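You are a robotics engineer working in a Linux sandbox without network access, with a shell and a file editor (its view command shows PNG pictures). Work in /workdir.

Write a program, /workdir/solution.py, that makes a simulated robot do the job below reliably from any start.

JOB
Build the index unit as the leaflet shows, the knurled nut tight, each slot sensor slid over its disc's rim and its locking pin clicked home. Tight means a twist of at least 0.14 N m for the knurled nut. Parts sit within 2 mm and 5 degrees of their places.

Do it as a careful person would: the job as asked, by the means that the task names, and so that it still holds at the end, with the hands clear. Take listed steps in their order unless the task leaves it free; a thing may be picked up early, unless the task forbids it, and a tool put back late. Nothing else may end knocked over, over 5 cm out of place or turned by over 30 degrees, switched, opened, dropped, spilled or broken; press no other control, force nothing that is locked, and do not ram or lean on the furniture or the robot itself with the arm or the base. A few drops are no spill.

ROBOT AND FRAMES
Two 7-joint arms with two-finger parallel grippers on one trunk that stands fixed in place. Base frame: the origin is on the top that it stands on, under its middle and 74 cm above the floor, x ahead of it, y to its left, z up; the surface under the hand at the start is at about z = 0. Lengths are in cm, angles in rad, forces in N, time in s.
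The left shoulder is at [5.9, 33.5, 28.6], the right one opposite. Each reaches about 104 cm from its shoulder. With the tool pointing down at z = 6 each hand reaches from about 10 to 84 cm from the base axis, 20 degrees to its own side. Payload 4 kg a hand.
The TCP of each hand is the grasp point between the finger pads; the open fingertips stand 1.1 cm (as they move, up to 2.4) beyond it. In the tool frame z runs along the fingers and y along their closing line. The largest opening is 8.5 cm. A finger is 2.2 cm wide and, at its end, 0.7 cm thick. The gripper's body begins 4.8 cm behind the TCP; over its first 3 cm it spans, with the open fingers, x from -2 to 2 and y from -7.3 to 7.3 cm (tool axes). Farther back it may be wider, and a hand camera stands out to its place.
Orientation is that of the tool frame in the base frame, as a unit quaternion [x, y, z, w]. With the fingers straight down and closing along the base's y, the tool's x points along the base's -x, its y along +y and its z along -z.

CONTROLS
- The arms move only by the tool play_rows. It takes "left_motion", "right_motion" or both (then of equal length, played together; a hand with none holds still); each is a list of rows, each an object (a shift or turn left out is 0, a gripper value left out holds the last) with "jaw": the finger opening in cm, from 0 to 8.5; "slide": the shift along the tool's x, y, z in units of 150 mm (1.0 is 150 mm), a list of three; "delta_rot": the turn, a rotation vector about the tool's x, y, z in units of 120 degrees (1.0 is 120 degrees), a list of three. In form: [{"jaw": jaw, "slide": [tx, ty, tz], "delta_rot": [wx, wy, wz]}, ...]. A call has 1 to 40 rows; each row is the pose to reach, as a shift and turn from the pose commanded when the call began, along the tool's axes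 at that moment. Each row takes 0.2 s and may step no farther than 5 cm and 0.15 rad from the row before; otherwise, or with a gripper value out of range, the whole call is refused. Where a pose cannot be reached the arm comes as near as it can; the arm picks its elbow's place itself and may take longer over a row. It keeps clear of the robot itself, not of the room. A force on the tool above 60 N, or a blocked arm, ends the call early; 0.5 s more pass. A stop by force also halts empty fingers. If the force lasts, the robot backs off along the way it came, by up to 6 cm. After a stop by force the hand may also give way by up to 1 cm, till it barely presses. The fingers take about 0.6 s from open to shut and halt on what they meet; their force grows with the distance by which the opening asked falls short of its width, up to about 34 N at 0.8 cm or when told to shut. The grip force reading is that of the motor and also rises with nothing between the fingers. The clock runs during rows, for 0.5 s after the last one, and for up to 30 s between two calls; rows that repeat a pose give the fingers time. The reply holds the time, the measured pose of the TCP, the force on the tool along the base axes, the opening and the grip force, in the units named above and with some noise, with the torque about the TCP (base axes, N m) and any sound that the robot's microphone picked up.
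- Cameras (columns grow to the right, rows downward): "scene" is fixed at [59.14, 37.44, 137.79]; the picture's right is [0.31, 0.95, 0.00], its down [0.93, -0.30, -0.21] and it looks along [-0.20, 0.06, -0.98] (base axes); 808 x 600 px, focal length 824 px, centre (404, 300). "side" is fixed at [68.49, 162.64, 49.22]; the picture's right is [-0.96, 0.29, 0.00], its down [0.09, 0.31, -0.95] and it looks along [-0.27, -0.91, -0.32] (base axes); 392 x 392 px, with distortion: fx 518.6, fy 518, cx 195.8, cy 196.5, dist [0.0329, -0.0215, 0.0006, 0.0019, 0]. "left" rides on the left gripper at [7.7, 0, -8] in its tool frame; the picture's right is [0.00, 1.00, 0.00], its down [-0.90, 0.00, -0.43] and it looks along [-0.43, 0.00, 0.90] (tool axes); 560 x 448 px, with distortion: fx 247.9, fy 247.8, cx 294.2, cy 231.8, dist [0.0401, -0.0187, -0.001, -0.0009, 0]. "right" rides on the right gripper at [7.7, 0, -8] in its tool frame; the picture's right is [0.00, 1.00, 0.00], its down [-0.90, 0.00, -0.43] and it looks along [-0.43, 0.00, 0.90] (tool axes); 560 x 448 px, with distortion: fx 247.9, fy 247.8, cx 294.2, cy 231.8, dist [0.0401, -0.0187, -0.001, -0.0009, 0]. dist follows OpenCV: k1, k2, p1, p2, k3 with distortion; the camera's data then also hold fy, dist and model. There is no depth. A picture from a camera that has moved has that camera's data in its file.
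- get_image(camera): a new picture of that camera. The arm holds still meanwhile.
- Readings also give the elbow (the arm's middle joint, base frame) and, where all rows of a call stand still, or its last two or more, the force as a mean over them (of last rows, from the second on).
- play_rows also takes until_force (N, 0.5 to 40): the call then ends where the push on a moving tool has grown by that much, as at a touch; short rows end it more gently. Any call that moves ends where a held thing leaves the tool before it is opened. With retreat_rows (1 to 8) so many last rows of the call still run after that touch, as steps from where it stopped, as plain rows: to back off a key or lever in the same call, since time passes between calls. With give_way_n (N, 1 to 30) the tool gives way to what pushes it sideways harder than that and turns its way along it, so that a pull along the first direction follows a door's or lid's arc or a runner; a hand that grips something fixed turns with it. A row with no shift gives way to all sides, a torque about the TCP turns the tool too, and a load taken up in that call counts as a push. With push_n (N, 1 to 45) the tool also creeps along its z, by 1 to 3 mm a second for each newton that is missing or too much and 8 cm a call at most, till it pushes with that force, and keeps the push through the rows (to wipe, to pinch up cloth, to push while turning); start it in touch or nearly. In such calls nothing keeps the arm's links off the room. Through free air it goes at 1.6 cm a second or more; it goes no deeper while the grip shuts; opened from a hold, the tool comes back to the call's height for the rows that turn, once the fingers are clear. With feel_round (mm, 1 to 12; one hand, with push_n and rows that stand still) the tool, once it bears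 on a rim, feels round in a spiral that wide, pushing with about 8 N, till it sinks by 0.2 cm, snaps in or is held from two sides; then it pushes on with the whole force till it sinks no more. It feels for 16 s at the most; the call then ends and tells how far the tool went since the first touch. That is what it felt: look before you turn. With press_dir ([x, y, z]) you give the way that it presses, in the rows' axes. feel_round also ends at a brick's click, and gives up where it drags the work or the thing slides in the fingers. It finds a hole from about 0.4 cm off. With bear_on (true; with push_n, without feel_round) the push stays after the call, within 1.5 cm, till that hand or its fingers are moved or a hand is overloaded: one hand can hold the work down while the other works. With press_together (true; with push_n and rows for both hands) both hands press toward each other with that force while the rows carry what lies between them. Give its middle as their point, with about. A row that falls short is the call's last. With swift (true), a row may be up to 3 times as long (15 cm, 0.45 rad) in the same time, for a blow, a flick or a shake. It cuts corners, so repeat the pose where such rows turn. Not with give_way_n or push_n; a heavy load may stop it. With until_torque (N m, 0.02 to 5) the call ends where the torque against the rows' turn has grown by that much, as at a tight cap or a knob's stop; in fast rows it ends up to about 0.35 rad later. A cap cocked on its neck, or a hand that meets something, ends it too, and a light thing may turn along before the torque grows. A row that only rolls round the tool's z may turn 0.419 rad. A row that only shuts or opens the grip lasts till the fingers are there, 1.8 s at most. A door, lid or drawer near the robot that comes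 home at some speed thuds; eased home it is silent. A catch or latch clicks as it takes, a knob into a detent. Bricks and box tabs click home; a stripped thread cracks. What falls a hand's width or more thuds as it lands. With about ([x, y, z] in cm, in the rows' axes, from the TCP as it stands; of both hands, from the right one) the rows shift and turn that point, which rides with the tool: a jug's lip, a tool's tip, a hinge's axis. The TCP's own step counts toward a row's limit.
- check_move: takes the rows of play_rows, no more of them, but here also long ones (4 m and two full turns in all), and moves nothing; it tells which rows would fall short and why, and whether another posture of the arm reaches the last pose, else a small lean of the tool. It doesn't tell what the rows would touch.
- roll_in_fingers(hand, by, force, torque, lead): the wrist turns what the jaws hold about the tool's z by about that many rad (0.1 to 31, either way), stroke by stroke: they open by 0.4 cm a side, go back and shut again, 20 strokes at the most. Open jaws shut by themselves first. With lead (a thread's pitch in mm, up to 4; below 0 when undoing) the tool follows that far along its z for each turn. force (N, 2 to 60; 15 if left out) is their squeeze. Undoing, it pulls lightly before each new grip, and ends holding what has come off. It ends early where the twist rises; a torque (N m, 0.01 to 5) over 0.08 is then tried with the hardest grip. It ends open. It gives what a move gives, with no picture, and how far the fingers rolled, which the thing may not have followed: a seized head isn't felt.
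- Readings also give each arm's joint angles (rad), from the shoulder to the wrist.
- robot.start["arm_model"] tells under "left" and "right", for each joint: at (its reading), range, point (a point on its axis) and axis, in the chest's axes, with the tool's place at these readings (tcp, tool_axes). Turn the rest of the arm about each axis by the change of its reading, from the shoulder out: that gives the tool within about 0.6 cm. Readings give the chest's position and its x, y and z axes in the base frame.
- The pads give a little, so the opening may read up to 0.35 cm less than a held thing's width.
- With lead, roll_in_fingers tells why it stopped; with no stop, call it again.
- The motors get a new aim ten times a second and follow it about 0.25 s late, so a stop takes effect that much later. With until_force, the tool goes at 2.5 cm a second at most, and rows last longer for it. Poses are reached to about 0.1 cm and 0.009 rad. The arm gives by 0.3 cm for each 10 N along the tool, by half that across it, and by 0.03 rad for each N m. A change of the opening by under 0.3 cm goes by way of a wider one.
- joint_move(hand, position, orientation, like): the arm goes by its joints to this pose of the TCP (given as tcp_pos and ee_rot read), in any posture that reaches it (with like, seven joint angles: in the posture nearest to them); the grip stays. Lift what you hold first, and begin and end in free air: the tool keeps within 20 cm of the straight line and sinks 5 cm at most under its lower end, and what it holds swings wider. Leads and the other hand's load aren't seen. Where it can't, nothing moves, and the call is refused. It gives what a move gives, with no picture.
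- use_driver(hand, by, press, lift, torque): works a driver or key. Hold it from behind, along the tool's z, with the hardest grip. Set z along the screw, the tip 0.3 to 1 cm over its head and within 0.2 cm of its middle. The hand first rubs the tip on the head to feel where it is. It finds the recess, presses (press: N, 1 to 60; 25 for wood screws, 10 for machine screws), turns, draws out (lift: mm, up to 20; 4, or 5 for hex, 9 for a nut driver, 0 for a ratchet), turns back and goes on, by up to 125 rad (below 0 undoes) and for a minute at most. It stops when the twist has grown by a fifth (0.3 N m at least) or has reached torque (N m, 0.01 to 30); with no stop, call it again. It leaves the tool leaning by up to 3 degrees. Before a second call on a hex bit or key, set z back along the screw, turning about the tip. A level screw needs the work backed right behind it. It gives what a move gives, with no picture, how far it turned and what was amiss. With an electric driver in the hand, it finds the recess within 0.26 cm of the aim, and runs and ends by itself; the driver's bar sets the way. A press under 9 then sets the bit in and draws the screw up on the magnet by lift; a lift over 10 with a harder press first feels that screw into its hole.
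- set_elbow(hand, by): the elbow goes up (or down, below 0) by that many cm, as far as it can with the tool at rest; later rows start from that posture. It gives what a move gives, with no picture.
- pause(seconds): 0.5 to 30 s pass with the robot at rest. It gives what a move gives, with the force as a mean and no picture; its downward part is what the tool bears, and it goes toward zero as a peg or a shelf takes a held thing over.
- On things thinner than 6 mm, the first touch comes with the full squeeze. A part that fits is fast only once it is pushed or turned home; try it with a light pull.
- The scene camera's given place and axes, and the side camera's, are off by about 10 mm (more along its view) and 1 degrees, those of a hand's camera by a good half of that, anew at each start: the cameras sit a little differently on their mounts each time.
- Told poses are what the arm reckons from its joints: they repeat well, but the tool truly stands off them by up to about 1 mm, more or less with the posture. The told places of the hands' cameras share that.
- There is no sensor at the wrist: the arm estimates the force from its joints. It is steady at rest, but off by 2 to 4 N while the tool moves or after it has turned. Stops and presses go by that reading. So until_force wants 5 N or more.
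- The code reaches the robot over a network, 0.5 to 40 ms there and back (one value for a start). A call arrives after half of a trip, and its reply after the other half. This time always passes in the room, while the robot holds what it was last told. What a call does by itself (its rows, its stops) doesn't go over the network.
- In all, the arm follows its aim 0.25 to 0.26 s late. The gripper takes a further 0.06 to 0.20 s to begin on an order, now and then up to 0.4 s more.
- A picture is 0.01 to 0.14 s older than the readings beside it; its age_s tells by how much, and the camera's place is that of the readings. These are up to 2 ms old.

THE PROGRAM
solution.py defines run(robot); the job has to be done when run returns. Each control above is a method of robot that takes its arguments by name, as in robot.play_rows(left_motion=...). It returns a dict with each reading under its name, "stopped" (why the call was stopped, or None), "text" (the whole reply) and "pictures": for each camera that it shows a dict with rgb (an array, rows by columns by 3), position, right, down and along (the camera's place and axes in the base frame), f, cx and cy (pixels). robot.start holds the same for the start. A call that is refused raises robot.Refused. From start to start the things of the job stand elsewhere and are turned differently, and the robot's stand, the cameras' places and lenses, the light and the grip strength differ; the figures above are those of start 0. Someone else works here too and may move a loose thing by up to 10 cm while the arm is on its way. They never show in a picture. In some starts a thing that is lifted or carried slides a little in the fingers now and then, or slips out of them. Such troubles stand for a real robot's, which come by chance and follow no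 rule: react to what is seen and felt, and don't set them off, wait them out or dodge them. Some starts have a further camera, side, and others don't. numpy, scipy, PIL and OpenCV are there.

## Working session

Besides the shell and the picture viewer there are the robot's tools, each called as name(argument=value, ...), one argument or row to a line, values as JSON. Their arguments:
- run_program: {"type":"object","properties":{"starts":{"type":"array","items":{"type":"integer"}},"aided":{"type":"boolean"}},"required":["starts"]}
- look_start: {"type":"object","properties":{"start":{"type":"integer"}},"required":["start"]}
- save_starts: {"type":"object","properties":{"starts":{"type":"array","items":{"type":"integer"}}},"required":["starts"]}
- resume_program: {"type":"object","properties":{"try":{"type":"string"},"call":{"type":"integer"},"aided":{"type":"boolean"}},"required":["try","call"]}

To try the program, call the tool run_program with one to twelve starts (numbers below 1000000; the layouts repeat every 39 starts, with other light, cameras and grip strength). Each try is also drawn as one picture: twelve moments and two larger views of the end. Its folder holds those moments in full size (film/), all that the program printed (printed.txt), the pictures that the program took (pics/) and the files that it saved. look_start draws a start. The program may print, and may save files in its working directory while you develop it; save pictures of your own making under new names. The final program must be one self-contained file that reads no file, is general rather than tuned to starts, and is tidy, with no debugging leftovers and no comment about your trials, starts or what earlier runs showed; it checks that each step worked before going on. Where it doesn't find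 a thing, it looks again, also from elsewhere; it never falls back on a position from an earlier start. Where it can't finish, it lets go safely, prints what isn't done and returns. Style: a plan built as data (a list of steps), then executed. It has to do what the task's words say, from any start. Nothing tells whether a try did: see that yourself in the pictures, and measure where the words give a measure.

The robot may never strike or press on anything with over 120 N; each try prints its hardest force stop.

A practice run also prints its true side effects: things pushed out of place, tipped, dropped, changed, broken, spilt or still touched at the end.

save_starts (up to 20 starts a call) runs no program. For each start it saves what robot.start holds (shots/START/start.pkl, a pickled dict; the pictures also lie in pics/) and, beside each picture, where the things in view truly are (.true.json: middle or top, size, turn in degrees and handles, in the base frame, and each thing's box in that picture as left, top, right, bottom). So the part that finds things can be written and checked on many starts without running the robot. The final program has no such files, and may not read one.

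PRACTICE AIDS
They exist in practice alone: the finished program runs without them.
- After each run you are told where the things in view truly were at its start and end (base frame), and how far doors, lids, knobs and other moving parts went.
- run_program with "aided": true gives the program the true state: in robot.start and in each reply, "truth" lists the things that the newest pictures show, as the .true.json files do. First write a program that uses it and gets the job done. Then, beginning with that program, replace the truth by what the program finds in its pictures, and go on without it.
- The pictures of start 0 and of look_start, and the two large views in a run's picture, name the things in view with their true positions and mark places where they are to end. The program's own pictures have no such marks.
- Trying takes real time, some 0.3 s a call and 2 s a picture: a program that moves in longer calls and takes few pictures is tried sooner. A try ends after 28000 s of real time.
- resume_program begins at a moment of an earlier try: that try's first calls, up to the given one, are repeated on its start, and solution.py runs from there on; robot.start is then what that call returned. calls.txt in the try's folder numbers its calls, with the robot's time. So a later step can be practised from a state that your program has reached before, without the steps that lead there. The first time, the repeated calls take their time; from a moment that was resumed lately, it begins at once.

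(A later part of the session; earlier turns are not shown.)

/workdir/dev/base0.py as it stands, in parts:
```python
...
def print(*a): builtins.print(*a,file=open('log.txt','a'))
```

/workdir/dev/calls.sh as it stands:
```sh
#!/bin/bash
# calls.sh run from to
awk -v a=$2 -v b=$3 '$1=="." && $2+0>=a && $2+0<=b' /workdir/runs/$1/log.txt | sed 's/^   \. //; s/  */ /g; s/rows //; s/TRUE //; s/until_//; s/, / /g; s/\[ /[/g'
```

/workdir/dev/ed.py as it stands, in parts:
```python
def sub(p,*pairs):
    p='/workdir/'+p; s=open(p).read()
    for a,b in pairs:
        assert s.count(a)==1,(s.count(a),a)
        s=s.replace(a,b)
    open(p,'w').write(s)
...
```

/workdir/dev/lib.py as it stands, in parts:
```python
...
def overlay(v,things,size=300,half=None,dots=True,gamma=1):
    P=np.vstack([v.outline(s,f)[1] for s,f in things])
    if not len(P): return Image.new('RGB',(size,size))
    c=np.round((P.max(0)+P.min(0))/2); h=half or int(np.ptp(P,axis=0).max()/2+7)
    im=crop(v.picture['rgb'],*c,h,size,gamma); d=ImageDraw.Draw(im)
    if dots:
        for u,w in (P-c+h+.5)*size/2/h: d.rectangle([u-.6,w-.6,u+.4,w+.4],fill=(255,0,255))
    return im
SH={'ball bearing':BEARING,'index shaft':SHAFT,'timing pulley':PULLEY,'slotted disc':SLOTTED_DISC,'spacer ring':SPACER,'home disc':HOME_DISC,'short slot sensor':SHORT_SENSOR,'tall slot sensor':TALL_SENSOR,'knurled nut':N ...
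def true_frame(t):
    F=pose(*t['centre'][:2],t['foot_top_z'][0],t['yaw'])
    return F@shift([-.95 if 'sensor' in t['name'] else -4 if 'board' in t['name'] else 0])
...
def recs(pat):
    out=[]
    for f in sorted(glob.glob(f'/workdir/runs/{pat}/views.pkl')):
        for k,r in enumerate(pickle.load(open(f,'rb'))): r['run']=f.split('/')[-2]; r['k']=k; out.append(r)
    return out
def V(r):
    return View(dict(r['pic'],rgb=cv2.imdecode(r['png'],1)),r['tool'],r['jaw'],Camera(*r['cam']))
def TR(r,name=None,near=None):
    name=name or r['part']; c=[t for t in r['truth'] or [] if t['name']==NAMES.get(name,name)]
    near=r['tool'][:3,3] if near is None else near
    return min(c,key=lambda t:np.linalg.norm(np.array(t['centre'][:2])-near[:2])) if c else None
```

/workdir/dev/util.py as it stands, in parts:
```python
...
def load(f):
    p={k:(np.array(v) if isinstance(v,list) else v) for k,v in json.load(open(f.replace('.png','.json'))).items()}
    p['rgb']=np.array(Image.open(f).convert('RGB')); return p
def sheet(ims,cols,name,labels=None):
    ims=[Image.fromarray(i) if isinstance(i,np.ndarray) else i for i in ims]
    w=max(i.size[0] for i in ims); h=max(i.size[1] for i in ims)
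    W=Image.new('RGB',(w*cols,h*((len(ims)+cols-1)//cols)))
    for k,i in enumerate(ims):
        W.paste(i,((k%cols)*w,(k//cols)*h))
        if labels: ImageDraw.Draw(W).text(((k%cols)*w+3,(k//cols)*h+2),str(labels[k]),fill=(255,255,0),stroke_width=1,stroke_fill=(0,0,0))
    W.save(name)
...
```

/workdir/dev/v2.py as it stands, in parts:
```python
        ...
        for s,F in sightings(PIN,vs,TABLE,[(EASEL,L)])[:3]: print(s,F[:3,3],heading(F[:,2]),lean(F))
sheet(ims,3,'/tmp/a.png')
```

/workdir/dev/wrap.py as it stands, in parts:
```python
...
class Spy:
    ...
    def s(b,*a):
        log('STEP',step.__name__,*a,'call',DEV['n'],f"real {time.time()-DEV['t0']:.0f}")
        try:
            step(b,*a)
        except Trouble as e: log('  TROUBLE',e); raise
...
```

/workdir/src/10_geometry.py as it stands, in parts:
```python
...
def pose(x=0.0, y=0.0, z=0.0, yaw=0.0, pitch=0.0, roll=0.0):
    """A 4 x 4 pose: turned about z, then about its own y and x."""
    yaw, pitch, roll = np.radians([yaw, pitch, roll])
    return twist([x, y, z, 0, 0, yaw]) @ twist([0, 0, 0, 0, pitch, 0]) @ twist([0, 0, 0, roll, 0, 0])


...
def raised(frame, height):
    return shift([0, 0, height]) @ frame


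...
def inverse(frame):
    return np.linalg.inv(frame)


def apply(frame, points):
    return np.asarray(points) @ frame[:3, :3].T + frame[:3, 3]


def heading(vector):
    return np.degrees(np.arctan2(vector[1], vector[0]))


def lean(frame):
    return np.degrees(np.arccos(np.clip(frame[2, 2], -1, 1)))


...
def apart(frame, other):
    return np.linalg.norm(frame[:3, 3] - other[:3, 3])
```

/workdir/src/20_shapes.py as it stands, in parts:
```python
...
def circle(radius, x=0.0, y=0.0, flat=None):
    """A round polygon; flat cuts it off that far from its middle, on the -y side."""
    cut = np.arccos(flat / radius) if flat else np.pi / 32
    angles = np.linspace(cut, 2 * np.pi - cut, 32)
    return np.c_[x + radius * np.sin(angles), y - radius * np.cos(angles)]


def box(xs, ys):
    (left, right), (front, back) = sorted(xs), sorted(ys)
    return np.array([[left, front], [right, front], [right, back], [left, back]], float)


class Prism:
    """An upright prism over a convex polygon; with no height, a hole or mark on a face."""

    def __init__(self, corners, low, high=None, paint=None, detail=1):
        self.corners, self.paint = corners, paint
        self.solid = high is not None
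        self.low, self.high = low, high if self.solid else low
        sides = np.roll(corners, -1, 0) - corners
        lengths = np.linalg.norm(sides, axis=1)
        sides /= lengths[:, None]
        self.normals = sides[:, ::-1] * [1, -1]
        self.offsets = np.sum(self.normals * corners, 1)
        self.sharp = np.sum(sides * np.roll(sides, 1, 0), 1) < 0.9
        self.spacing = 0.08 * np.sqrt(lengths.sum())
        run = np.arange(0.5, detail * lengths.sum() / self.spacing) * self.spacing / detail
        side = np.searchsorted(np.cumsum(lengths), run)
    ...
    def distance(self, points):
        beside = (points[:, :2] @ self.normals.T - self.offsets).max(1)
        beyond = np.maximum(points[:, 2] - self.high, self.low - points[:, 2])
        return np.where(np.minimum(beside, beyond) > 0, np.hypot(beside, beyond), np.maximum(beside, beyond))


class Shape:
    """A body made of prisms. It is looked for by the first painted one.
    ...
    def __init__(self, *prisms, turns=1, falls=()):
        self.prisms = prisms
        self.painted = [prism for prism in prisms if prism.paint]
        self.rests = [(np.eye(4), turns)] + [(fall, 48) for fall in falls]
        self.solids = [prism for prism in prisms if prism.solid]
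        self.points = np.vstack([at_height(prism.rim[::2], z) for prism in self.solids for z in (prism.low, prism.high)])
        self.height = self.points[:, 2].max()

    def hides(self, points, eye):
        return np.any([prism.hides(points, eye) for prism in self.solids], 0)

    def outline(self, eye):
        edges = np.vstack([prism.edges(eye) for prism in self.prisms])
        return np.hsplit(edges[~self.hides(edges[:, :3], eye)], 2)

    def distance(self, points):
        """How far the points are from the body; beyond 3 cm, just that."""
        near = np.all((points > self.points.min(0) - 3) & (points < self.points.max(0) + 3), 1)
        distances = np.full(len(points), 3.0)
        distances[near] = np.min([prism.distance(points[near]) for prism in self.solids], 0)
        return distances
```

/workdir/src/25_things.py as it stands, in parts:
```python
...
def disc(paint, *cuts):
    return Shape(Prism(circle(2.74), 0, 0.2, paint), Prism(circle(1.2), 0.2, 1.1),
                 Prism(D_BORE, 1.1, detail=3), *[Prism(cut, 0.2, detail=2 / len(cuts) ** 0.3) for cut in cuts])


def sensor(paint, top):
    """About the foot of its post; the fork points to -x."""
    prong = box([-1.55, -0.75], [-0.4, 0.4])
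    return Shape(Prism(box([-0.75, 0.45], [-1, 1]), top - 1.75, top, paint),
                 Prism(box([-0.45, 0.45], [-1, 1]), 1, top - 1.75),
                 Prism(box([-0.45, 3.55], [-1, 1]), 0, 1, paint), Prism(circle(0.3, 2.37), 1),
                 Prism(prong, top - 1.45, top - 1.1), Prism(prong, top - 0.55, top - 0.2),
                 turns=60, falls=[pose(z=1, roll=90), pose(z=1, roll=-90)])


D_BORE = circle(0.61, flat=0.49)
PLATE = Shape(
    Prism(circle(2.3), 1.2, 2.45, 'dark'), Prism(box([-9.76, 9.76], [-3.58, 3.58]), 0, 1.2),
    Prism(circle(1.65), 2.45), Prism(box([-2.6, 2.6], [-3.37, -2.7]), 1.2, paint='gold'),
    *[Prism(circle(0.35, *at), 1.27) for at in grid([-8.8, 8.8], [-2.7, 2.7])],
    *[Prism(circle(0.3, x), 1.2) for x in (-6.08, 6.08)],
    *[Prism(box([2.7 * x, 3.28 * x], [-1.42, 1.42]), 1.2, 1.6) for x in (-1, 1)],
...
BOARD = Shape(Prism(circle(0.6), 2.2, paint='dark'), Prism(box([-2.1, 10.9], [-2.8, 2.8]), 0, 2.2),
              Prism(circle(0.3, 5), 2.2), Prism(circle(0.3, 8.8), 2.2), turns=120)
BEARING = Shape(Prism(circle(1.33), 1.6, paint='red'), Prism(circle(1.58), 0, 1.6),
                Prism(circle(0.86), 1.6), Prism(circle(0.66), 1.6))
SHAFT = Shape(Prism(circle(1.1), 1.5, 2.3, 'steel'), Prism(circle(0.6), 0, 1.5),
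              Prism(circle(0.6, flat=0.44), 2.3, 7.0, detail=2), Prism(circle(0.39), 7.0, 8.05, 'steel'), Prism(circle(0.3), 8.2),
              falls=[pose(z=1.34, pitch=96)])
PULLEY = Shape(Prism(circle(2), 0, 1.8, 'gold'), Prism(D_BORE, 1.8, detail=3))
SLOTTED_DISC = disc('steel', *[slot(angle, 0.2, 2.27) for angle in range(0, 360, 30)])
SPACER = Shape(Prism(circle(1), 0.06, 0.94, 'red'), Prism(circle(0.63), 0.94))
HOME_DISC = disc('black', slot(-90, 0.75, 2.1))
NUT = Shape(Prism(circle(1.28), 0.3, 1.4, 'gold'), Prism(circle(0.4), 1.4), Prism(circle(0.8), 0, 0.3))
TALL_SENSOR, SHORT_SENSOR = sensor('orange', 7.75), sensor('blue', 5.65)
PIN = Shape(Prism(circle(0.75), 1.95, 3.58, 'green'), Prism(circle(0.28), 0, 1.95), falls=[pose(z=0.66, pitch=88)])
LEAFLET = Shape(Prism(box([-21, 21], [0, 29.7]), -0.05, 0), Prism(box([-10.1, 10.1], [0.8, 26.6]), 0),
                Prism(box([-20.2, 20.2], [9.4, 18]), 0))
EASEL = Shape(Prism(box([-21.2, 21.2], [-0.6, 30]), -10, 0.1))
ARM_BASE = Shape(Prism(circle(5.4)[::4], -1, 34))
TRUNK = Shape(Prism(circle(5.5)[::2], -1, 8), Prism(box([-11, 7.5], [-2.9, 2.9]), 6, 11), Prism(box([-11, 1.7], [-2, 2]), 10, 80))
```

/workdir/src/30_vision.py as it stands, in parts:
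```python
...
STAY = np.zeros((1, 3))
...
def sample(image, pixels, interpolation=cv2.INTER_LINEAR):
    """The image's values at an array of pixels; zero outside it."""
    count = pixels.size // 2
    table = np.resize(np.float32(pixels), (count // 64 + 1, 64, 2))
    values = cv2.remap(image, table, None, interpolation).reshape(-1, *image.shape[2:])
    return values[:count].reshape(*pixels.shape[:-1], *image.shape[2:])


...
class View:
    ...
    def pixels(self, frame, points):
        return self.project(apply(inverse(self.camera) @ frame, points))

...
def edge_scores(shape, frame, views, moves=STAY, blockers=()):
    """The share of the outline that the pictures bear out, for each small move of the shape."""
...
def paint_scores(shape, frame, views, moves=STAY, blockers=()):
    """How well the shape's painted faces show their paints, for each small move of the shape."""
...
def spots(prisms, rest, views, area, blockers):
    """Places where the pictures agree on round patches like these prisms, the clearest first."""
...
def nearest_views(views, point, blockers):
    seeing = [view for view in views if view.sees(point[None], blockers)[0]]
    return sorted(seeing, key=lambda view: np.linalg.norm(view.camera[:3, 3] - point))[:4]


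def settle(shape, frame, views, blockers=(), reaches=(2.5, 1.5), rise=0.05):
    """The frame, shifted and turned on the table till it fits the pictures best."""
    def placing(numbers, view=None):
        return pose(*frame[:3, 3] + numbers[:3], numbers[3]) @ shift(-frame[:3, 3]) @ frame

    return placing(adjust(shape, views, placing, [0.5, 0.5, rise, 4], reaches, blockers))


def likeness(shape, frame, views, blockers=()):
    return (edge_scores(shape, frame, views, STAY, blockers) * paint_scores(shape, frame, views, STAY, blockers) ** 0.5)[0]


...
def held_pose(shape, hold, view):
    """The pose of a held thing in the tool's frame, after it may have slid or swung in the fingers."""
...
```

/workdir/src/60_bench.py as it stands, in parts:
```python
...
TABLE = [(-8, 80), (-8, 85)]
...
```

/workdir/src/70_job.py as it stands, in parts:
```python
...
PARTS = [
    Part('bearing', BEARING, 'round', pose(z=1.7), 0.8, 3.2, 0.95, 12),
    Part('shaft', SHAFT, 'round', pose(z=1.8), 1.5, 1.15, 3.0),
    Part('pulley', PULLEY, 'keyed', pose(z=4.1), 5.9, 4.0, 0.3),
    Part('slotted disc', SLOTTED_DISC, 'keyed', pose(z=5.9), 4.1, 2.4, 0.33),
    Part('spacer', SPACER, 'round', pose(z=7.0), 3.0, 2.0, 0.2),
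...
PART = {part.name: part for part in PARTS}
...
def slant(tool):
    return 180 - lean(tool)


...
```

View /workdir/runs/037_start13/film.png

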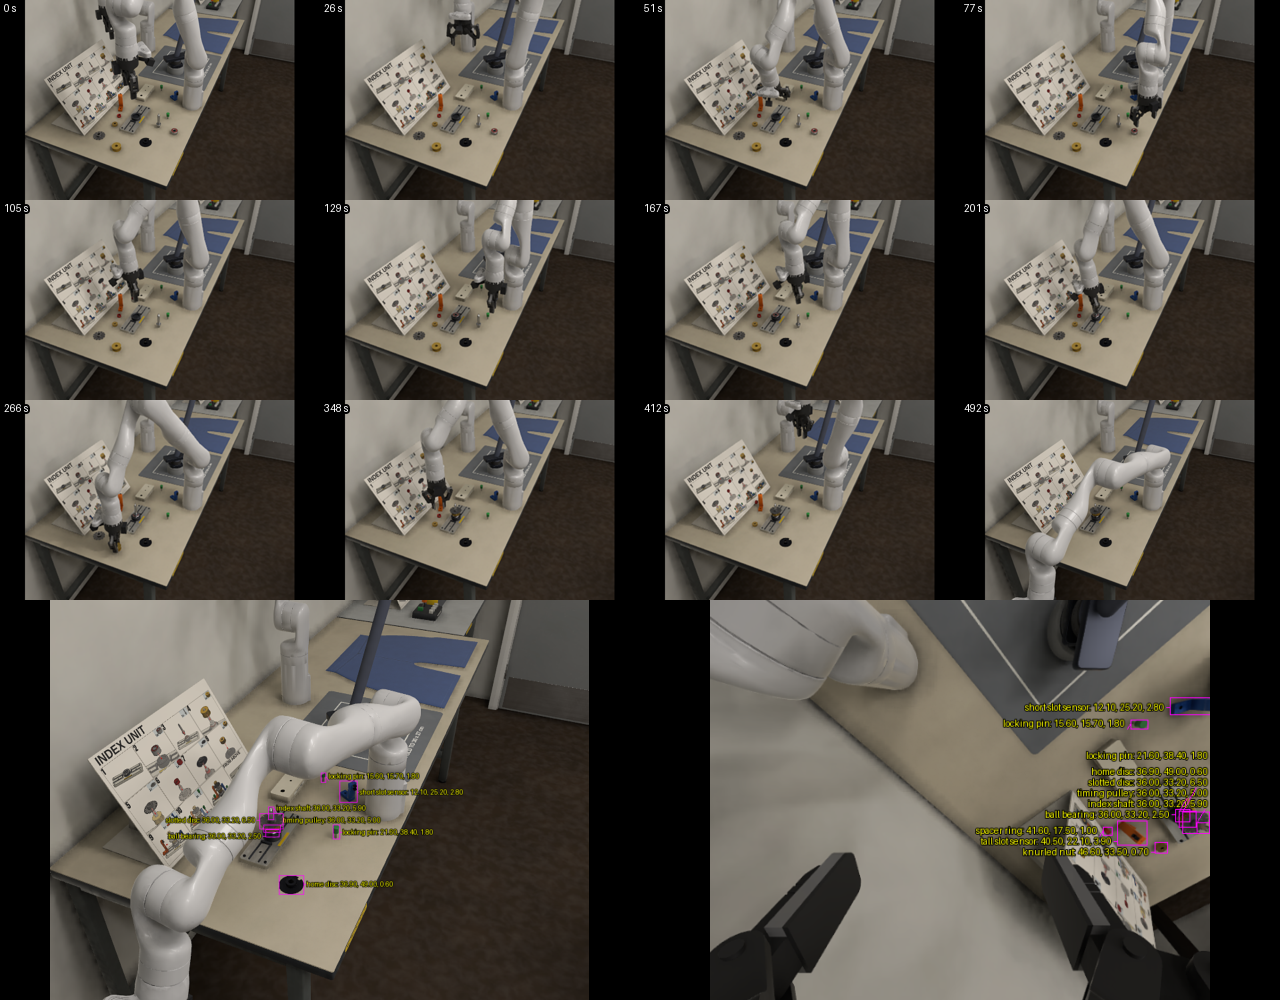

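```bash
cd /workdir && dev/calls.sh 037_start37 504 522 | cut -c1-190; grep -n -A8 'a move was refused' runs/037_start7/log.txt | head -3 | cut -c1-200;  grep -B4 'a move was refused' runs/037_start7/log.txt | sed 's/  */ /g' | cut -c1-170
```

```text
504 1169.0 [43.4 40.48 5.66] y45 t-55 err [-0.01 -0.01 -0.02] F [0.3 0.4 0.3] -0.23 w 2.0 [41.2 38.2 7.0] y46.0 t0 z3.1 
506 1170.8 [43.42 40.5 4.12] y45 t-56 err [0.02 -0.02 -0.06] F [0.5 0.0 -0.3] -0.19 w 2.0 [41.2 38.2 5.5] y46.0 t1 z1.5 
507 1172.6 {'force': 9} [43.42 40.5 2.87] y45 t-56 err [-0.02 0.08 1.07] F [-0.9 -0.2 0.0] 0.04 w 2.0 stopped in row 5 (left hand): the force [41.2 38.3 5.3] y46.0 t1 z1.4 
508 1177.3 [43.42 40.5 3.22] y45 t-56 err [-0. 0.07 0.71] F [-3.6 2.2 15.5] -0.3 w 2.0 [41.2 38.3 5.3] y45.0 t1 z1.4 
509 1179.3 [43.42 40.5 12. ] y45 t-56 err [-0.03 -0.17 -0.02] F [0.3 0.1 -1.7] -0.07 w 2.0 [41.1 38.1 13.4] y46.0 t1 z9.4 
510 1186.5 swing [31.08 50. 27.85] y-170 t18 err [-0.01 -0.03 0.01] F [0.1 2.4 -1.5] 0.07 w 2.0 [33.5 49.5 25.3] y141.0 t75 z21.6 
511 1193.5 swing [14.49 47.73 33. ] y-30 t0 err [-0.06 0.02 0. ] F [0.9 -1.1 -1.1] -0.03 w 2.0 [11.9 49.2 31.1] y-28.0 t56 z26.8 
512 1193.5 swing [14.94 41.7 33. ] y-219 t-56 err [-0.51 6.05 0. ] F [0.9 -1.1 -1.1] -0.03 w 2.0 [11.9 49.2 31.1] y-28.0 t56 z26.8 
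513 1194.6 [14.43 47.75 33. ] y-30 t0 err [0.01 0. 0. ] F [1.1 -1.3 -1.3] -0.03 w 2.0 [11.9 49.2 31.1] y-28.0 t56 z26.8 
514 1195.6 {'jaw': 3.0} [14.43 47.75 33. ] y-30 t0 err [0.01 0. 0. ] F [1.1 -1.0 -0.2] -0.05 w 3.0 thud [7.0 54.1 -31.7] y160.0 t151 z-36.4 
515 1197.3 [14.43 47.75 37.88] y-30 t0 err [0.02 -0.01 0. ] F [-1.0 -1.1 -2.3] -0.01 w 3.0 thud [39.5 66.1 -73.0] y-65.0 t90 z-74.0 
516 1204.9 swing [6.51 45.24 40.77] y-138 t0 err [0.04 0.04 0.02] F [0.3 0.1 -0.7] 0.09 w 3.0 [39.5 66.1 -73.0] y-65.0 t90 z-74.0 
518 1211.7 swing [10.36 44.5 37.75] y-97 t-0 err [-0.04 -0.03 0.04] F [-0.3 0.9 -0.3] 0.11 w 3.0 [39.5 66.1 -73.0] y-65.0 t90 z-74.0 
519 1217.0 swing [16.79 43.48 37. ] y-59 t-35 err [-0.01 -0.02 0.05] F [-1.1 -0.4 -0.6] -0.05 w 3.0 [39.5 66.1 -73.0] y-65.0 t90 z-74.0 
520 1219.7 [16.79 43.48 22.21] y-59 t-35 err [-0.02 0.04 -0.01] F [-0.3 -0.2 -0.3] 0.18 w 3.0 [39.5 66.1 -73.0] y-65.0 t90 z-74.0 
522 1221.7 [16.79 43.48 25. ] y-59 t-35 err [-0.03 0.04 0. ] F [-0.1 -0.7 -1.7] -0.08 w 3.0 [39.5 66.1 -73.0] y-65.0 t90 z-74.0 
559:  TROUBLE a move was refused: it found no way there; nothing moved
560-STEP fit tall sensor call 458 real 1554
561-   . 459 932.3 swing  [ 5.   17.21 27.41] y62 t5 err [-0.06  0.02  0.02] F [-0.7, 1.9, -1.7] 0.02 w 4.39   TRUE [10.2, 22.5, 3.9] y-159.0 t0 z0.0 
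 . 455 922.6 swing [ 9.33 22.12 33. ] y21 t55 err [-16.41 -0.06 -0.01] F [-1.6, -0.4, -2.1] -0.1 w 3.38 TRUE [10.2, 22.5, 3.9] y-159.0 t0 z0.0 
 . 456 923.3 rows [-7.08 22.06 32.99] y-230 t-0 err [0.01 0. 0.01] F [-2.6, -0.6, -2.6] -0.11 w 3.38 TRUE [10.2, 22.5, 3.9] y-159.0 t0 z0.0 
 . 457 924.2 rows {'jaw': 4.38} [-7.08 22.06 32.99] y-230 t-0 err [0.01 0. 0.01] F [-2.5, -0.2, -2.7] -0.1 w 4.39 TRUE [10.2, 22.5, 3.9] y-159.0 t0 z0.0 
 . 458 924.9 rows [-7.08 22.06 33.99] y-230 t-0 err [ 0.04 0.03 -0.03] F [-1.9, 0.4, -4.1] -0.22 w 4.39 TRUE [10.2, 22.5, 3.9] y-159.0 t0 z0.0 
 TROUBLE a move was refused: it found no way there; nothing moved
```

```bash
cd /workdir && for s in 17; do grep -v '^   \.' runs/037_start$s/log.txt | sed -n '/STEP fit shaft/,$p' | cut -c1-200 | head -14; done; for s in 30 29; do echo == $s; grep -v '^   \.' runs/037_start$s/log.txt | grep 'STEP' | sed -n '/tighten/,/short/p' | tr '\n' ' '; echo; awk '/STEP aim_notch/,/STEP fit short/' runs/037_start$s/log.txt | grep 'rel' | awk '{print $2,$NF}' | uniq -f1 | tr '\n' ';'; done; grep -B3 'no longer' runs/037_start{4,30,17,35}/log.txt | grep view
```

```text
STEP fit shaft call 57 real 450
  sightings SHAFT 0.00 [49.23 25.77  1.34] y119.8 l96.0 (0s)
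  sightings SHAFT 0.33 [51.27 23.64 -0.  ] y2.0 l0.0 | 0.16 [31.83 22.93  1.35] y41.9 l96.0 (3s)
  sightings SHAFT 0.00 [58.38 25.6   1.34] y37.5 l96.0 (0s)
  sightings SHAFT 0.36 [32.02 23.82  0.  ] y0.6 l0.0 | 0.07 [23.08 16.57  1.34] y66.0 l96.0 (1s)
  search shaft [32.02 23.82  0.  ] y0.6 l0.0 TRUE [2.7, 24.9, 4.1] y-15.0 t0 z0.0 (44s)
  plan_move [32.02 23.82  5.42] y-224 t0 -> [28.99 26.16  7.22] y-195 t0  (4s)
  TROUBLE the shaft is no longer there
STEP fit shaft call 75 real 513
  sightings SHAFT 0.31 [36.25 28.17 -0.  ] y0.2 l0.0 | 0.18 [30.4  22.96  0.  ] y-0.2 l0.0 (1s)
  search shaft [36.25 28.17 -0.  ] y0.2 l0.0 TRUE [2.7, 24.9, 4.1] y-15.0 t0 z0.0 (6s)
  plan_move [36.25 28.17  5.42] y-180 t0 -> [28.99 26.16  7.22] y-195 t0  (6s)
  TROUBLE the shaft is no longer there
STEP fit shaft call 83 real 539
== 30
STEP tighten_nut call 356 real 1401 STEP aim_notch call 396 real 1516 STEP fit short sensor call 429 real 1618 
397 73.0;415 -135.0;== 29
STEP tighten_nut call 339 real 1305 STEP aim_notch call 379 real 1409 STEP fit short sensor call 412 real 1481 
380 -144.0;398 -136.0;400 -135.0;
```

```bash
cd /workdir
cat > dev/a1.py <<'E'
from lib import *
R=recs('037_start30')
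last=None
for r in R:
    t=TR(r,'home disc'); s=TR(r,'shaft')
    if t and s and r['n']>150:
        k=(t['yaw'],s['yaw'])
        if k!=last: print(r['n'],r['who'][-1],r['part'],k,t['centre'],t['tilt'])
        last=k
ims=[]
R=recs('037_start29'); r=[r for r in R if r['n']==469][0]; v=V(r); seat=r['things']['plate']@PART['tall sensor'].seat
sh={'plate':PLATE,'leaflet':EASEL,'board':BOARD,**{p.name:p.shape for p in PARTS}}
oth=[(sh[k],F) for k,F in r['things'].items() if k in sh and k!='tall sensor']
F=settle(TALL_SENSOR,seat,[v],oth,(4,2.5,1.5)); print((F-seat)[:3,3],edge_scores(TALL_SENSOR,F,[v],STAY,oth),paint_scores(TALL_SENSOR,F,[v],STAY,oth))
ims.append(overlay(v,[(TALL_SENSOR,F)]))
R=recs('037_start17'); T=true_frame(TR([r for r in R if TR(r,'shaft')][0],'shaft')); cam=R[-1]['cam']
vs=[V(dict(r,cam=cam)) for r in R[:9]]
bl=[(ARM_BASE,pose(5.9,33.5))]
near=nearest_views(vs,T[:3,3]+[0,0,2],bl); print(len(near),likeness(SHAFT,T,near,bl),edge_scores(SHAFT,T,near,STAY,bl))
for v in nearest_views(vs,T[:3,3]+[0,0,2],())[:3]: ims.append(overlay(v,[(SHAFT,T)],half=60,dots=False))
sheet(ims,4,'/tmp/a.png')
E
python3 dev/a1.py; grep 'sightings SHAFT' runs/037_start17/log.txt | head -1;  for s in 4 30 35; do grep -B3 -A14 'no longer' runs/037_start$s/log.txt | grep -o 'TRUE.*z[0-9.]*\|TROUBLE.*' | uniq | tr '\n' ';'; echo; done
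```

```text
152 search home disc (-48.0, -156.0) [64.4, 49.5, 0.6] 0
160 check_hold home disc (-157.0, -156.0) [43.2, 40.2, 12.2] 0
216 fit nut (-159.0, -158.0) [43.1, 40.2, 8.6] 0
359 views_round nut (-154.0, -154.0) [43.1, 40.3, 8.6] 0
388 views_round nut (73.0, 73.0) [43.1, 40.3, 8.6] 0
421 views_round nut (-135.0, -135.0) [43.1, 40.3, 8.6] 0
468 fit tall sensor (-127.0, -135.0) [43.1, 40.3, 8.6] 0
[ 0.076  0.146 -0.003] [0.674] [0.]
4 0.42534043766066376 [0.44]
  sightings SHAFT 0.18 [44.8  18.73  0.  ] y-0.4 l0.0 | 0.16 [54.19 26.53  0.  ] y-0.3 l0.0 (24s)
TRUE [47.0, 55.2, 0.6] y44.0 t0 z0.0;TROUBLE the home disc is no longer there;TRUE [47.0, 55.2, 0.6] y44.0 t0 z0.0;TRUE [46.9, 55.2, 0.6] y44.0 t0 z0.0;TRUE [46.9, 55.2, 11.9] y44.0 t0 z11.3;
TRUE [50.9, 40.8, 0.7] y10.0 t0 z0.0;TROUBLE the nut is no longer there;TRUE [50.9, 40.8, 0.7] y10.0 t0 z0.0;
TRUE [18.3, 23.2, 0.7] y43.0 t88 z;TROUBLE the first pin is no longer there;
```

View /tmp/a.png

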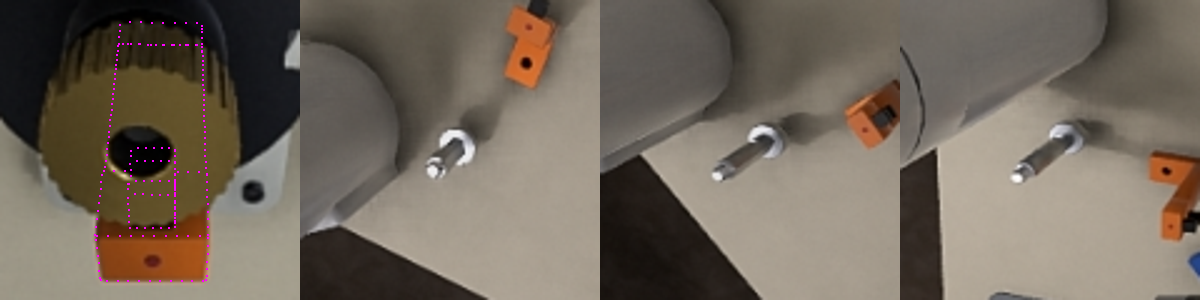

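```bash
cd /workdir && grep 'sightings' runs/037_start17/log.txt | head -13 | cut -c1-110;  dev/calls.sh 037_start30 455 468 | cut -c1-190; grep -h -A4 'search.*sensor' runs/037_start{0,4,7,30,35}/log.txt | grep plan_move | cut -c1-100; for s in 0 4 7 30 35 29; do grep -v '^   \.' runs/037_start$s/log.txt | awk '/STEP fit short/,/STEP fit first/' | grep 'lower' | tr '\n' ' '; echo; done
```

```text
  sightings PLATE 0.46 [30.13 26.03  0.22] y-135.0 l0.0 | 0.04 [35.52  5.92  0.01] y35.4 l0.0 (5s)
  sightings BOARD 0.79 [21.11 11.26  0.02] y-135.1 l0.0 | 0.19 [20.02 32.8  -0.02] y0.5 l0.0 (47s)
  sightings PULLEY 0.90 [19.94 32.85 -0.03] y-0.2 l0.0 | 0.17 [37.48 51.82  0.01] y1.1 l0.0 (3s)
  sightings BEARING 0.85 [27.23 47.31 -0.02] y0.1 l0.0 | 0.33 [24.27 37.5  -0.02] y0.2 l0.0 (3s)
  sightings NUT 0.86 [37.44 51.79  0.01] y-0.3 l0.0 | 0.03 [22.97 61.26  0.  ] y0.0 l0.0 (2s)
  sightings HOME_DISC 0.52 [46.03 36.88 -0.01] y-0.6 l0.0 | 0.27 [32.4  57.46 -0.04] y-1.5 l0.0 (20s)
  sightings SPACER 0.87 [24.24 37.51  0.01] y0.1 l0.0 | 0.01 [65.46 80.03 -0.  ] y-0.0 l0.0 (2s)
  sightings SHORT_SENSOR 0.53 [3.35 9.13 0.01] y87.5 l0.0 | 0.08 [ 3.97 11.75 -0.02] y172.6 l0.0 (19s)
  sightings TALL_SENSOR 0.53 [ 7.86 17.97  0.02] y139.8 l0.0 | 0.19 [-7.03 47.48 -0.  ] y111.1 l0.0 (23s)
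  sightings PIN 0.72 [26.22 34.07  0.01] y-0.4 l0.0 | 0.56 [24.79 13.21  0.  ] y-0.4 l0.0 (8s)
  sightings PIN 0.56 [24.79 13.21  0.  ] y-0.4 l0.0 | 0.09 [22.17 14.03  0.66] y-26.4 l88.0 (5s)
  sightings SLOTTED_DISC 0.38 [32.4  57.46 -0.03] y-0.9 l0.0 | 0.08 [68.93  7.45 -0.  ] y-0.5 l0.0 (16s)
  sightings SHAFT 0.18 [44.8  18.73  0.  ] y-0.4 l0.0 | 0.16 [54.19 26.53  0.  ] y-0.3 l0.0 (24s)
455 996.9 {'force': 10} [32.89 5.62 8. ] y-242 t-22 err [-0.02 -0.02 0.02] F [-0.3 2.3 2.4] -0.12 w 3.4 [33.7 4.2 3.9] y-62.0 t0 z0.0 
456 998.2 {'jaw': 0.0} [32.89 5.62 8. ] y-242 t-22 err [-0.03 -0.01 0.04] F [-0.4 1.7 2.4] 0.01 w 2.01 [33.7 4.2 3.9] y-62.0 t1 z0.0 
457 1001.2 [32.89 5.62 28. ] y-242 t-22 err [-0.01 0.05 0.09] F [0.6 -0.1 1.9] -0.04 w 2.01 [33.7 4.3 24.0] y-62.0 t1 z20.0 
458 1006.1 swing [47.07 44.17 28. ] y-135 t-22 err [-0.02 0.04 -0.04] F [0.1 1.7 1.9] -0.08 w 2.01 [48.2 45.4 23.9] y45.0 t1 z19.9 
459 1008.6 [47.07 44.17 11.28] y-135 t-22 err [-0.01 0. -0.05] F [2.3 0.7 1.3] -0.01 w 2.01 [48.2 45.4 7.1] y45.0 t1 z3.2 
461 1010.3 [47.07 44.17 9.75] y-135 t-22 err [0.01 -0.01 -0.03] F [0.2 0.9 1.5] 0.04 w 2.01 [48.2 45.4 5.7] y45.0 t1 z1.7 
462 1012.7 {'force': 9} [47.07 44.17 8.5 ] y-135 t-22 err [-0. -0.04 0.72] F [0.4 -0.6 0.0] 0.08 w 2.01 stopped in row 8 (left hand): the force [48.2 45.3 5.1] y45.0 t1 z1.2 
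463 1013.6 [47.07 44.17 9.22] y-135 t-22 err [-0.01 0.01 0. ] F [1.0 -1.4 0.3] -0.05 w 2.01 [48.2 45.4 5.1] y45.0 t1 z1.2 
464 1017.1 {'force': 15} [45.16 42.26 9.22] y-135 t-22 err [0.18 0.16 0.04] F [2.5 3.3 -0.7] -0.06 w 2.01 [46.4 43.6 5.2] y45.0 t1 z1.3 
465 1017.9 [45.34 42.42 9.26] y-135 t-22 err [0.02 0.03 -0.01] F [1.1 1.7 -0.8] -0.18 w 2.01 [46.5 43.6 5.2] y45.0 t1 z1.2 
466 1019.0 {'jaw': 3.01} [45.34 42.42 9.26] y-135 t-22 err [0.01 0.02 -0.02] F [-0.3 0.9 -0.2] -0.04 w 3.03 [46.5 43.7 5.1] y45.0 t0 z1.2 
467 1020.7 [45.34 42.42 14.07] y-135 t-22 err [-0.05 0.01 0.02] F [1.5 1.5 -1.7] -0.02 w 3.03 [46.5 43.7 5.1] y45.0 t0 z1.2 
  plan_move [26.63 16.78  5.78] y19 t0 -> [43.38 40.55  7.  ] y-135 t0  (1s)
  plan_move [31.99 49.08  7.18] y-137 t0 -> [49.94 47.09  8.4 ] y-135 t0  (1s)
  plan_move [20.77 40.49  6.82] y-184 t22 -> [40.15 37.39  8.04] y45 t22  (0s)
  plan_move [34.47 40.8   7.2 ] y-185 t0 -> [46.29 43.55  8.4 ] y-135 t0  (1s)
  plan_move [-0.42 25.03  6.67] y-241 t45 -> [25.83 22.99  7.88] y45 t45  (0s)
  plan_move [ 9.33 22.12  7.07] y21 t55 -> [33.03 30.21  8.28] y-135 t55  (0s)
  plan_move [ 9.33 22.14  7.07] y-159 t-55 -> [33.03 30.21  8.28] y45 t-55  (0s)
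  plan_move [20.   12.65  5.81] y-173 t0 -> [39.84 36.96  7.  ] y-135 t0  (1s)
  plan_move [32.87  5.62  8.23] y-242 t-22 -> [45.31 42.41  9.44] y-135 t-22  (1s)
  plan_move [43.06 47.1   5.78] y-40 t0 -> [32.85 29.96  7.  ] y-135 t0  (1s)
  plan_move [12.33 13.82  7.37] y-126 t-12 -> [39.2  36.33  8.58] y-135 t-12  (0s)
  lower gap -0.02 (5s)   lower gap 0.00 (6s) 
  lower gap 0.09 (4s)   lower gap 0.03 (5s) 
  lower gap 0.05 (4s)   lower gap -0.07 (4s) 
  lower gap -0.06 (6s)   lower gap 0.07 (6s) 
  lower gap -0.10 (5s)   lower gap -0.06 (4s) 
  lower gap 0.10 (3s)   lower gap 0.13 (4s)   lower gap 0.02 (5s)   lower gap -0.66 (4s)   lower gap 0.54 (7s)   lower gap -0.68 (3s)   lower gap -0.50 (3s) 
```

```bash
cd /workdir && cat > dev/slides.py <<'E'
from lib import *
for r in recs(sys.argv[1]):
    if r['who'][-1]=='check_hold' and r['hold'] is not None:
        t=TR(r)
        if not t: print(r['run'],r['n'],r['part'],'no truth'); continue
        p=PART[r['part']]; F=r['tool']@r['hold']; mid=[.95*(p.kind=='sensor'),0,(8.2 if p.name=='shaft' else p.shape.height)/2]
        e=np.array(t['centre'])-apply(F,mid)
        if np.linalg.norm(e)>0.22 or t['tilt']>2:
            G=r['tool']@held_pose(p.shape,r['hold'],V(r))
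            print(r['run'],r['n'],r['part'],'slant %.0f'%slant(r['tool']),'in tool',(r['tool'][:3,:3].T@e).round(2),'tilt',t['tilt'],'after',(np.array(t['centre'])-apply(G,mid)).round(2),'%.0f'%lean(G))
E
python3 dev/slides.py '037*' | grep -v 'start35.*pin'
cat > dev/a2.py <<'E'
from lib import *
R=recs('037_start17'); cam=R[-1]['cam']
vs=[V(dict(r,cam=cam)) for r in R[:9]]
sh={'plate':PLATE,'leaflet':EASEL,'board':BOARD,'left base':ARM_BASE,'trunk':TRUNK,**{p.name:p.shape for p in PARTS}}
oth=[(sh[k],F) for k,F in R[22]['things'].items() if k in sh and k!='shaft']
bl=[o for o in oth if o[0] in (EASEL,ARM_BASE,TRUNK)]
S=spots(SHAFT.painted,np.eye(4),vs,TABLE,bl); S=np.array([s for s in S if all(o.distance(apply(inverse(f),[s]))[0]>.8 for o,f in oth)]); d=np.linalg.norm(S[:,:2]-[2.7,24.9],axis=1); print(len(S),d.argmin(),d.min()); print(S[:30,:2].round().astype(int).tolist())
E
python3 dev/a2.py
```

```text
037_start0 439 tall sensor slant 0 in tool [ 0.16 -0.04 -0.25] tilt 0 after [0.07 0.13 0.04] 0
037_start29 481 tall sensor slant 0 in tool [ 0.09  0.03 -0.72] tilt 0 after [0.07 0.03 0.8 ] 1
037_start29 490 tall sensor slant 1 in tool [ 0.    0.05 -0.86] tilt 0 after [ 0.04 -0.04  0.86] 0
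037_start29 515 tall sensor slant 0 in tool [-0.32  0.04 -1.52] tilt 9 after [-0.2  -0.26  1.56] 0
037_start29 524 tall sensor slant 1 in tool [-0.37  0.05 -1.57] tilt 9 after [-0.21 -0.3   2.14] 0
037_start30 460 tall sensor slant 22 in tool [ 0.22 -0.07 -0.32] tilt 1 after [0.01 0.11 0.05] 0
037_start35 427 short sensor slant 0 in tool [ 0.01 -0.04 -0.22] tilt 0 after [-0.02  0.04  0.18] 0
037_start7 153 spacer slant 0 in tool [ 0.03  0.02 -0.3 ] tilt 0 after [ 0.02 -0.02  0.07] 0
78 29 0.14142135623729707
[[5, 8], [0, 36], [67, 12], [34, 56], [9, 16], [-8, 14], [14, -8], [72, 12], [30, 56], [0, 10], [2, 27], [54, 27], [11, 36], [36, 60], [64, 16], [44, 19], [9, 14], [47, 38], [62, 18], [31, 59], [48, 23], [41, 17], [33, 36], [8, 22], [44, 55], [26, 18], [9, -2], [7, 39], [7, -4], [3, 25]]
```

```bash
cd /workdir && dev/calls.sh 037_start35 468 500 | grep -A1 "force': 20" | grep -v '^--' | cut -c1-150 | head -12
cat > dev/a3.py <<'E'
from lib import *
import collections
S=collections.defaultdict(list)
for f in sorted(glob.glob('/workdir/runs/037*/views.pkl')):
  R=recs(f.split('/')[-2])
  for i,r in enumerate(R):
    if r['who'][-1]=='pick':
        p=PART[r['part']]; seen=r['things'][p.name]; vs=[V(R[i-1]),V(r)]
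        F=settle(p.shape,seen,vs,rise=.3); l=likeness(p.shape,F,vs[1:]); a=apart(F,settle(p.shape,F,vs[1:])); S[p.name].append(round(l,2))
        if l<.25 or a>.25: print(r['run'],r['n'],p.name,'like %.2f apart %.2f'%(l,a),F[:3,3],(settle(p.shape,F,vs[1:])-F)[:3,3],edge_scores(p.shape,F,vs[1:]))
for k in S: print(k,*sorted(S[k]))
E
python3 dev/a3.py
```

```text
473 1080.8 {'force': 20} [31.38 28.11 3.81] y-120 t-45 err [-0.06 -0.04 1.24] F [-1.5 -1.7 -0.1] -0.09 w 1.48 stopped in row 18 (left hand): the force
474 1081.7 [31.32 28.07 5.55] y-120 t-45 err [0.04 0.03 -0.26] F [-3.6 -2.3 -9.9] -0.05 w 1.48 [31.8 29.0 2.4] y10.0 t1 z0.6 
477 1085.6 {'force': 20} [31.4 28.02 3.32] y-120 t-45 err [-0.01 0.12 1.39] F [-1.8 1.6 -1.3] 0.02 w 1.44 stopped in row 10 (left hand): the force [31
478 1086.5 [31.39 28.14 5.21] y-119 t-45 err [0.04 0.01 -0.18] F [-2.3 2.5 -7.6] 0.16 w 1.44 [31.8 29.0 2.5] y11.0 t2 z0.7 
481 1090.2 {'force': 20} [31.28 28.09 3.28] y-120 t-45 err [0.1 0.08 1.4 ] F [1.2 1.9 -0.2] -0.14 w 1.44 stopped in row 9 (left hand): the force [31.8
482 1091.0 [31.38 28.17 5.18] y-120 t-45 err [0.01 -0.02 -0.27] F [-0.5 4.0 -8.2] -0.12 w 1.44 [31.8 28.9 2.4] y11.0 t1 z0.6 
485 1094.7 {'force': 20} [31.43 27.92 3.32] y-120 t-45 err [-0.05 0.11 1.35] F [0.6 3.2 1.1] 0.15 w 1.44 stopped in row 9 (left hand): the force [31.7
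486 1095.5 [31.38 28.03 5.17] y-120 t-45 err [-0.04 -0.01 -0.28] F [1.2 4.6 -9.0] 0.07 w 1.44 [31.7 28.9 2.4] y11.0 t1 z0.6 
489 1098.9 {'force': 20} [31.2 28.21 3.22] y-120 t-45 err [0.08 -0.14 1.48] F [2.8 2.7 1.7] -0.01 w 1.44 stopped in row 7 (left hand): the force [31.7
490 1099.8 [31.28 28.07 5.2 ] y-120 t-45 err [0.02 0.03 -0.3 ] F [3.2 2.6 -7.3] -0.02 w 1.44 [31.7 28.9 2.4] y11.0 t1 z0.6 
493 1103.3 {'force': 20} [31.18 28.05 3.3 ] y-120 t-45 err [0.09 -0.02 1.39] F [2.8 1.7 1.4] 0.06 w 1.44 stopped in row 8 (left hand): the force [31.7
494 1104.1 [31.27 28.03 5.19] y-120 t-45 err [-0. 0. -0.31] F [4.3 3.9 -9.2] -0.13 w 1.44 [31.7 28.9 2.4] y11.0 t2 z0.6 
037_start17 72 shaft like -0.21 apart 0.02 [32.003 23.91  -0.299] [0.017 0.008 0.001] [-0.259]
037_start17 80 shaft like -0.00 apart 0.08 [36.238 28.167  0.034] [-0.079 -0.019 -0.003] [-0.]
037_start30 174 nut like 0.00 apart 0.03 [50.896 40.728  0.039] [ 0.024 -0.007  0.011] [0.826]
037_start35 618 first pin like -0.05 apart 0.12 [18.278 23.036 -0.017] [-0.034 -0.113  0.   ] [-0.094]
037_start4 171 home disc like 0.00 apart 0.08 [43.253 60.427 -0.035] [-0.071 -0.026 -0.001] [0.004]
bearing 0.69 0.74 0.75 0.75 0.76 0.76 0.77 0.79 0.82
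shaft -0.21 -0.0 0.31 0.38 0.44 0.46 0.47 0.49 0.49 0.5 0.53 0.53
pulley 0.74 0.77 0.83 0.85 0.85 0.86 0.86 0.88
slotted disc 0.44 0.47 0.48 0.48 0.5 0.51 0.53 0.57 0.61
spacer 0.79 0.79 0.79 0.8 0.8 0.81 0.82 0.82 0.83
home disc 0.0 0.49 0.49 0.49 0.52 0.54 0.56 0.58
nut 0.0 0.31 0.49 0.68 0.7 0.73 0.73 0.73 0.77
short sensor 0.48 0.49 0.54 0.55 0.62 0.65 0.65 0.67
tall sensor 0.31 0.43 0.69 0.71 0.71 0.73 0.73 0.75 0.75 0.76
first pin -0.05 0.55 0.67 0.68 0.72 0.82 0.83
second pin 0.43 0.6 0.7 0.75
```

```bash
cd /workdir && grep -h snap runs/037_start35/log.txt | sed 's/  */ /g' | cut -c1-220
cat > dev/a4.py <<'E'
from lib import *
ims=[]
for f in sorted(glob.glob('/workdir/runs/037*/views.pkl')):
  for r in recs(f.split('/')[-2]):
    if r['who'][-1]=='pick' and r['part']=='nut':
        v=V(r); F=settle(NUT,r['things']['nut'],[v]); px=v.pixels(F,NUT.painted[0].face)
        c=sample(np.float32(v.picture['rgb']*r['cam'][1]),px); h=cv2.cvtColor(c[None],cv2.COLOR_RGB2HSV)[0]
        print(r['run'],r['n'],paint_scores(NUT,F,[v]),np.median(h,0),r['cam'][1]); ims.append(overlay(v,[(NUT,F)],size=150,dots=False))
sheet(ims,8,'/tmp/a.png')
E
python3 dev/a4.py
```

```text
 . 473 1080.8 rows {'until_force': 20} [31.38 28.11 3.81] y-120 t-45 err [-0.06 -0.04 1.24] F [-1.5, -1.7, -0.1] -0.09 w 1.48 stopped in row 18 (left hand): the force snap TRUE [31.7, 28.9, 2.2] y10.0 t0 z0.4 
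 . 548 1206.8 rows {'until_force': 20} [31.36 28.11 4.04] y-120 t-45 err [-0.04 -0.02 1.19] F [-1.1, 1.4, 2.1] -0.3 w 1.48 stopped in row 17 (left hand): the force snap TRUE [31.7, 28.9, 2.2] y12.0 t0 z0.4 
037_start0 170 [0.972] [ 42.432   0.524 168.441] [1.135 1.173 1.111]
037_start29 173 [0.157] [ 59.314   0.062 290.464] [1.139 1.137 1.154]
037_start30 174 [0.] [ 34.16    0.037 281.154] [1.103 1.085 1.064]
037_start30 186 [0.972] [41.662  0.571 99.127] [1.103 1.085 1.064]
037_start30 202 [0.972] [ 41.648   0.548 129.798] [1.103 1.085 1.064]
037_start35 177 [0.972] [ 41.932   0.547 138.866] [0.935 1.006 1.034]
037_start37 169 [0.968] [ 41.314   0.552 143.314] [1.22  1.186 1.149]
037_start4 196 [0.972] [ 41.343   0.545 159.105] [1.103 1.177 1.25 ]
037_start7 184 [0.394] [ 61.455   0.275 248.228] [0.972 0.988 1.034]
```

View /tmp/a.png

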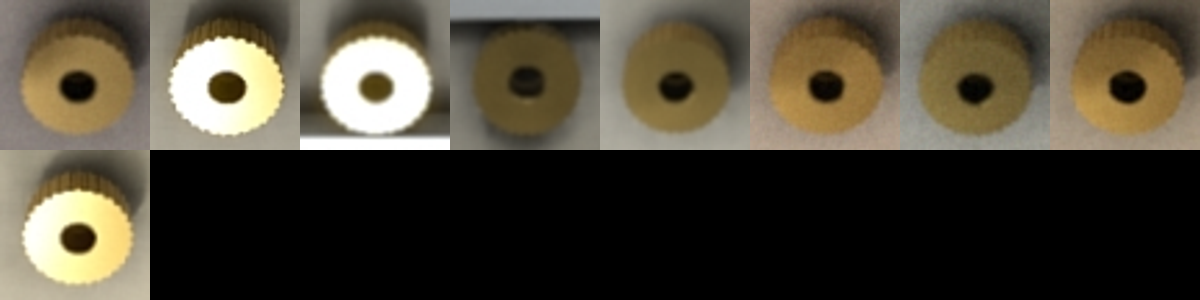

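```bash
cd /workdir && cp -r src /tmp/src_037 && cat dev/ed.py && cat > /tmp/e1.py <<'E'
exec(open('dev/ed.py').read())
# ---- shapes
sub('src/20_shapes.py',
('''    """An upright prism over a convex polygon; with no height, a hole or mark on a face."""

    def __init__(self, corners, low, high=None, paint=None, detail=1):
        self.corners, self.paint = corners, paint
        self.solid = high is not None
        self.low, self.high = low, high if self.solid else low
''','''    """An upright prism over a convex polygon; with no height, a mark on a face."""

    def __init__(self, corners, low, high=None, paint=None, detail=1, hole=False):
        self.corners, self.paint = corners, paint
        self.solid = high is not None and not hole
        self.low, self.high = low, low if high is None else high
'''),
('''        self.rests = [(np.eye(4), turns)] + [(fall, 48) for fall in falls]
''',''),
('''        self.height = self.points[:, 2].max()
''','''        self.height = self.points[:, 2].max()
        self.middle = np.array([0, 0, self.height / 2])
        self.rests = [(self.grounded(rest), 48 if 0 < lean(rest) < 170 else turns) for rest in (np.eye(4), *falls)]

    def heights(self, frame):
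        return apply(frame, self.points)[:, 2]

    def grounded(self, frame):
        return raised(frame, -self.heights(frame).min())
'''))
sub('src/25_things.py',
('''                 Prism(D_BORE, 1.1, detail=3), *[Prism(cut, 0.2, detail=2 / len(cuts) ** 0.3) for cut in cuts])''',
'''                 Prism(D_BORE, 0, 1.1, detail=3, hole=True),
                 *[Prism(cut, 0.2, detail=2 / len(cuts) ** 0.3) for cut in cuts], falls=[UPSIDE_DOWN])'''),
('''    prong = box([-1.55, -0.75], [-0.4, 0.4])
''','''    prong = box([-1.55, -0.75], [-0.4, 0.4])
    on_back, on_fork = pose(pitch=heading([-3.1, top - 1])), pose(pitch=-heading([1.1, top - 1.45]))
'''),
('falls=[pose(z=1, roll=90), pose(z=1, roll=-90)])','falls=[pose(roll=90), pose(roll=-90), on_back, on_fork])'),
('D_BORE = circle','ON_SIDE, UPSIDE_DOWN = pose(pitch=90), pose(pitch=180)\nD_BORE = circle'),
('''BEARING = Shape(Prism(circle(1.33), 1.6, paint='red'), Prism(circle(1.58), 0, 1.6),
                Prism(circle(0.86), 1.6), Prism(circle(0.66), 1.6))''',
'''BEARING = Shape(Prism(circle(1.33), 1.6, paint='red'), Prism(circle(1.58), 0, 1.6),
                Prism(circle(0.86), 1.6), Prism(circle(0.66), 1.6), falls=[ON_SIDE])'''),
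('falls=[pose(z=1.34, pitch=96)])','falls=[pose(pitch=96)])'),
("Prism(D_BORE, 1.8, detail=3))","Prism(D_BORE, 1.8, detail=3), falls=[ON_SIDE])"),
("Prism(circle(0.63), 0.94))","Prism(circle(0.63), 0.94), falls=[ON_SIDE])"),
("Prism(circle(0.4), 1.4), Prism(circle(0.8), 0, 0.3))","Prism(circle(0.8), 0, 0.3),\n            Prism(circle(0.4), 1.4), Prism(circle(0.4), 0), falls=[ON_SIDE, UPSIDE_DOWN])"),
("Prism(circle(0.28), 0, 1.95), falls=[pose(z=0.66, pitch=88)])","Prism(circle(0.28), 0, 1.95),\n            falls=[pose(pitch=88), UPSIDE_DOWN])"))
E
echo; python3 - <<'E'
import json,glob
t=json.load(open('/workdir/'+'start0/pics/000_left.json')); print(list(t)[:20])
E
ls shots | head -3; ls dev
```

```text
def sub(p,*pairs):
    p='/workdir/'+p; s=open(p).read()
    for a,b in pairs:
        assert s.count(a)==1,(s.count(a),a)
        s=s.replace(a,b)
    open(p,'w').write(s)
def between(p,a,b,new):
    p='/workdir/'+p; s=open(p).read(); i=s.index(a); j=s.index(b,i+1) if b else len(s)
    open(p,'w').write(s[:i]+new+s[j:])

['position', 'right', 'down', 'along', 'f', 'cx', 'cy', 'fy', 'dist', 'model', 'age_s']
0
1
10
M0.npy
a1.py
a2.py
a3.py
a4.py
all.sh
ba0.py
ba1.py
base0.py
base1.py
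build.sh
cal0.npy
cal_survey.pkl
calls.sh
dims.py
ed.py
lay.py
lib.py
log.sh
m2.py
m3.py
mock.py
slides.py
survey0.py
t1.py
t10.py
t11.py
t2.py
t3.py
t4.py
t5.py
t6.py
t7.py
t8.py
t9.py
two.sh
util.py
v1.py
v2.py
v3.py
wrap.py
```

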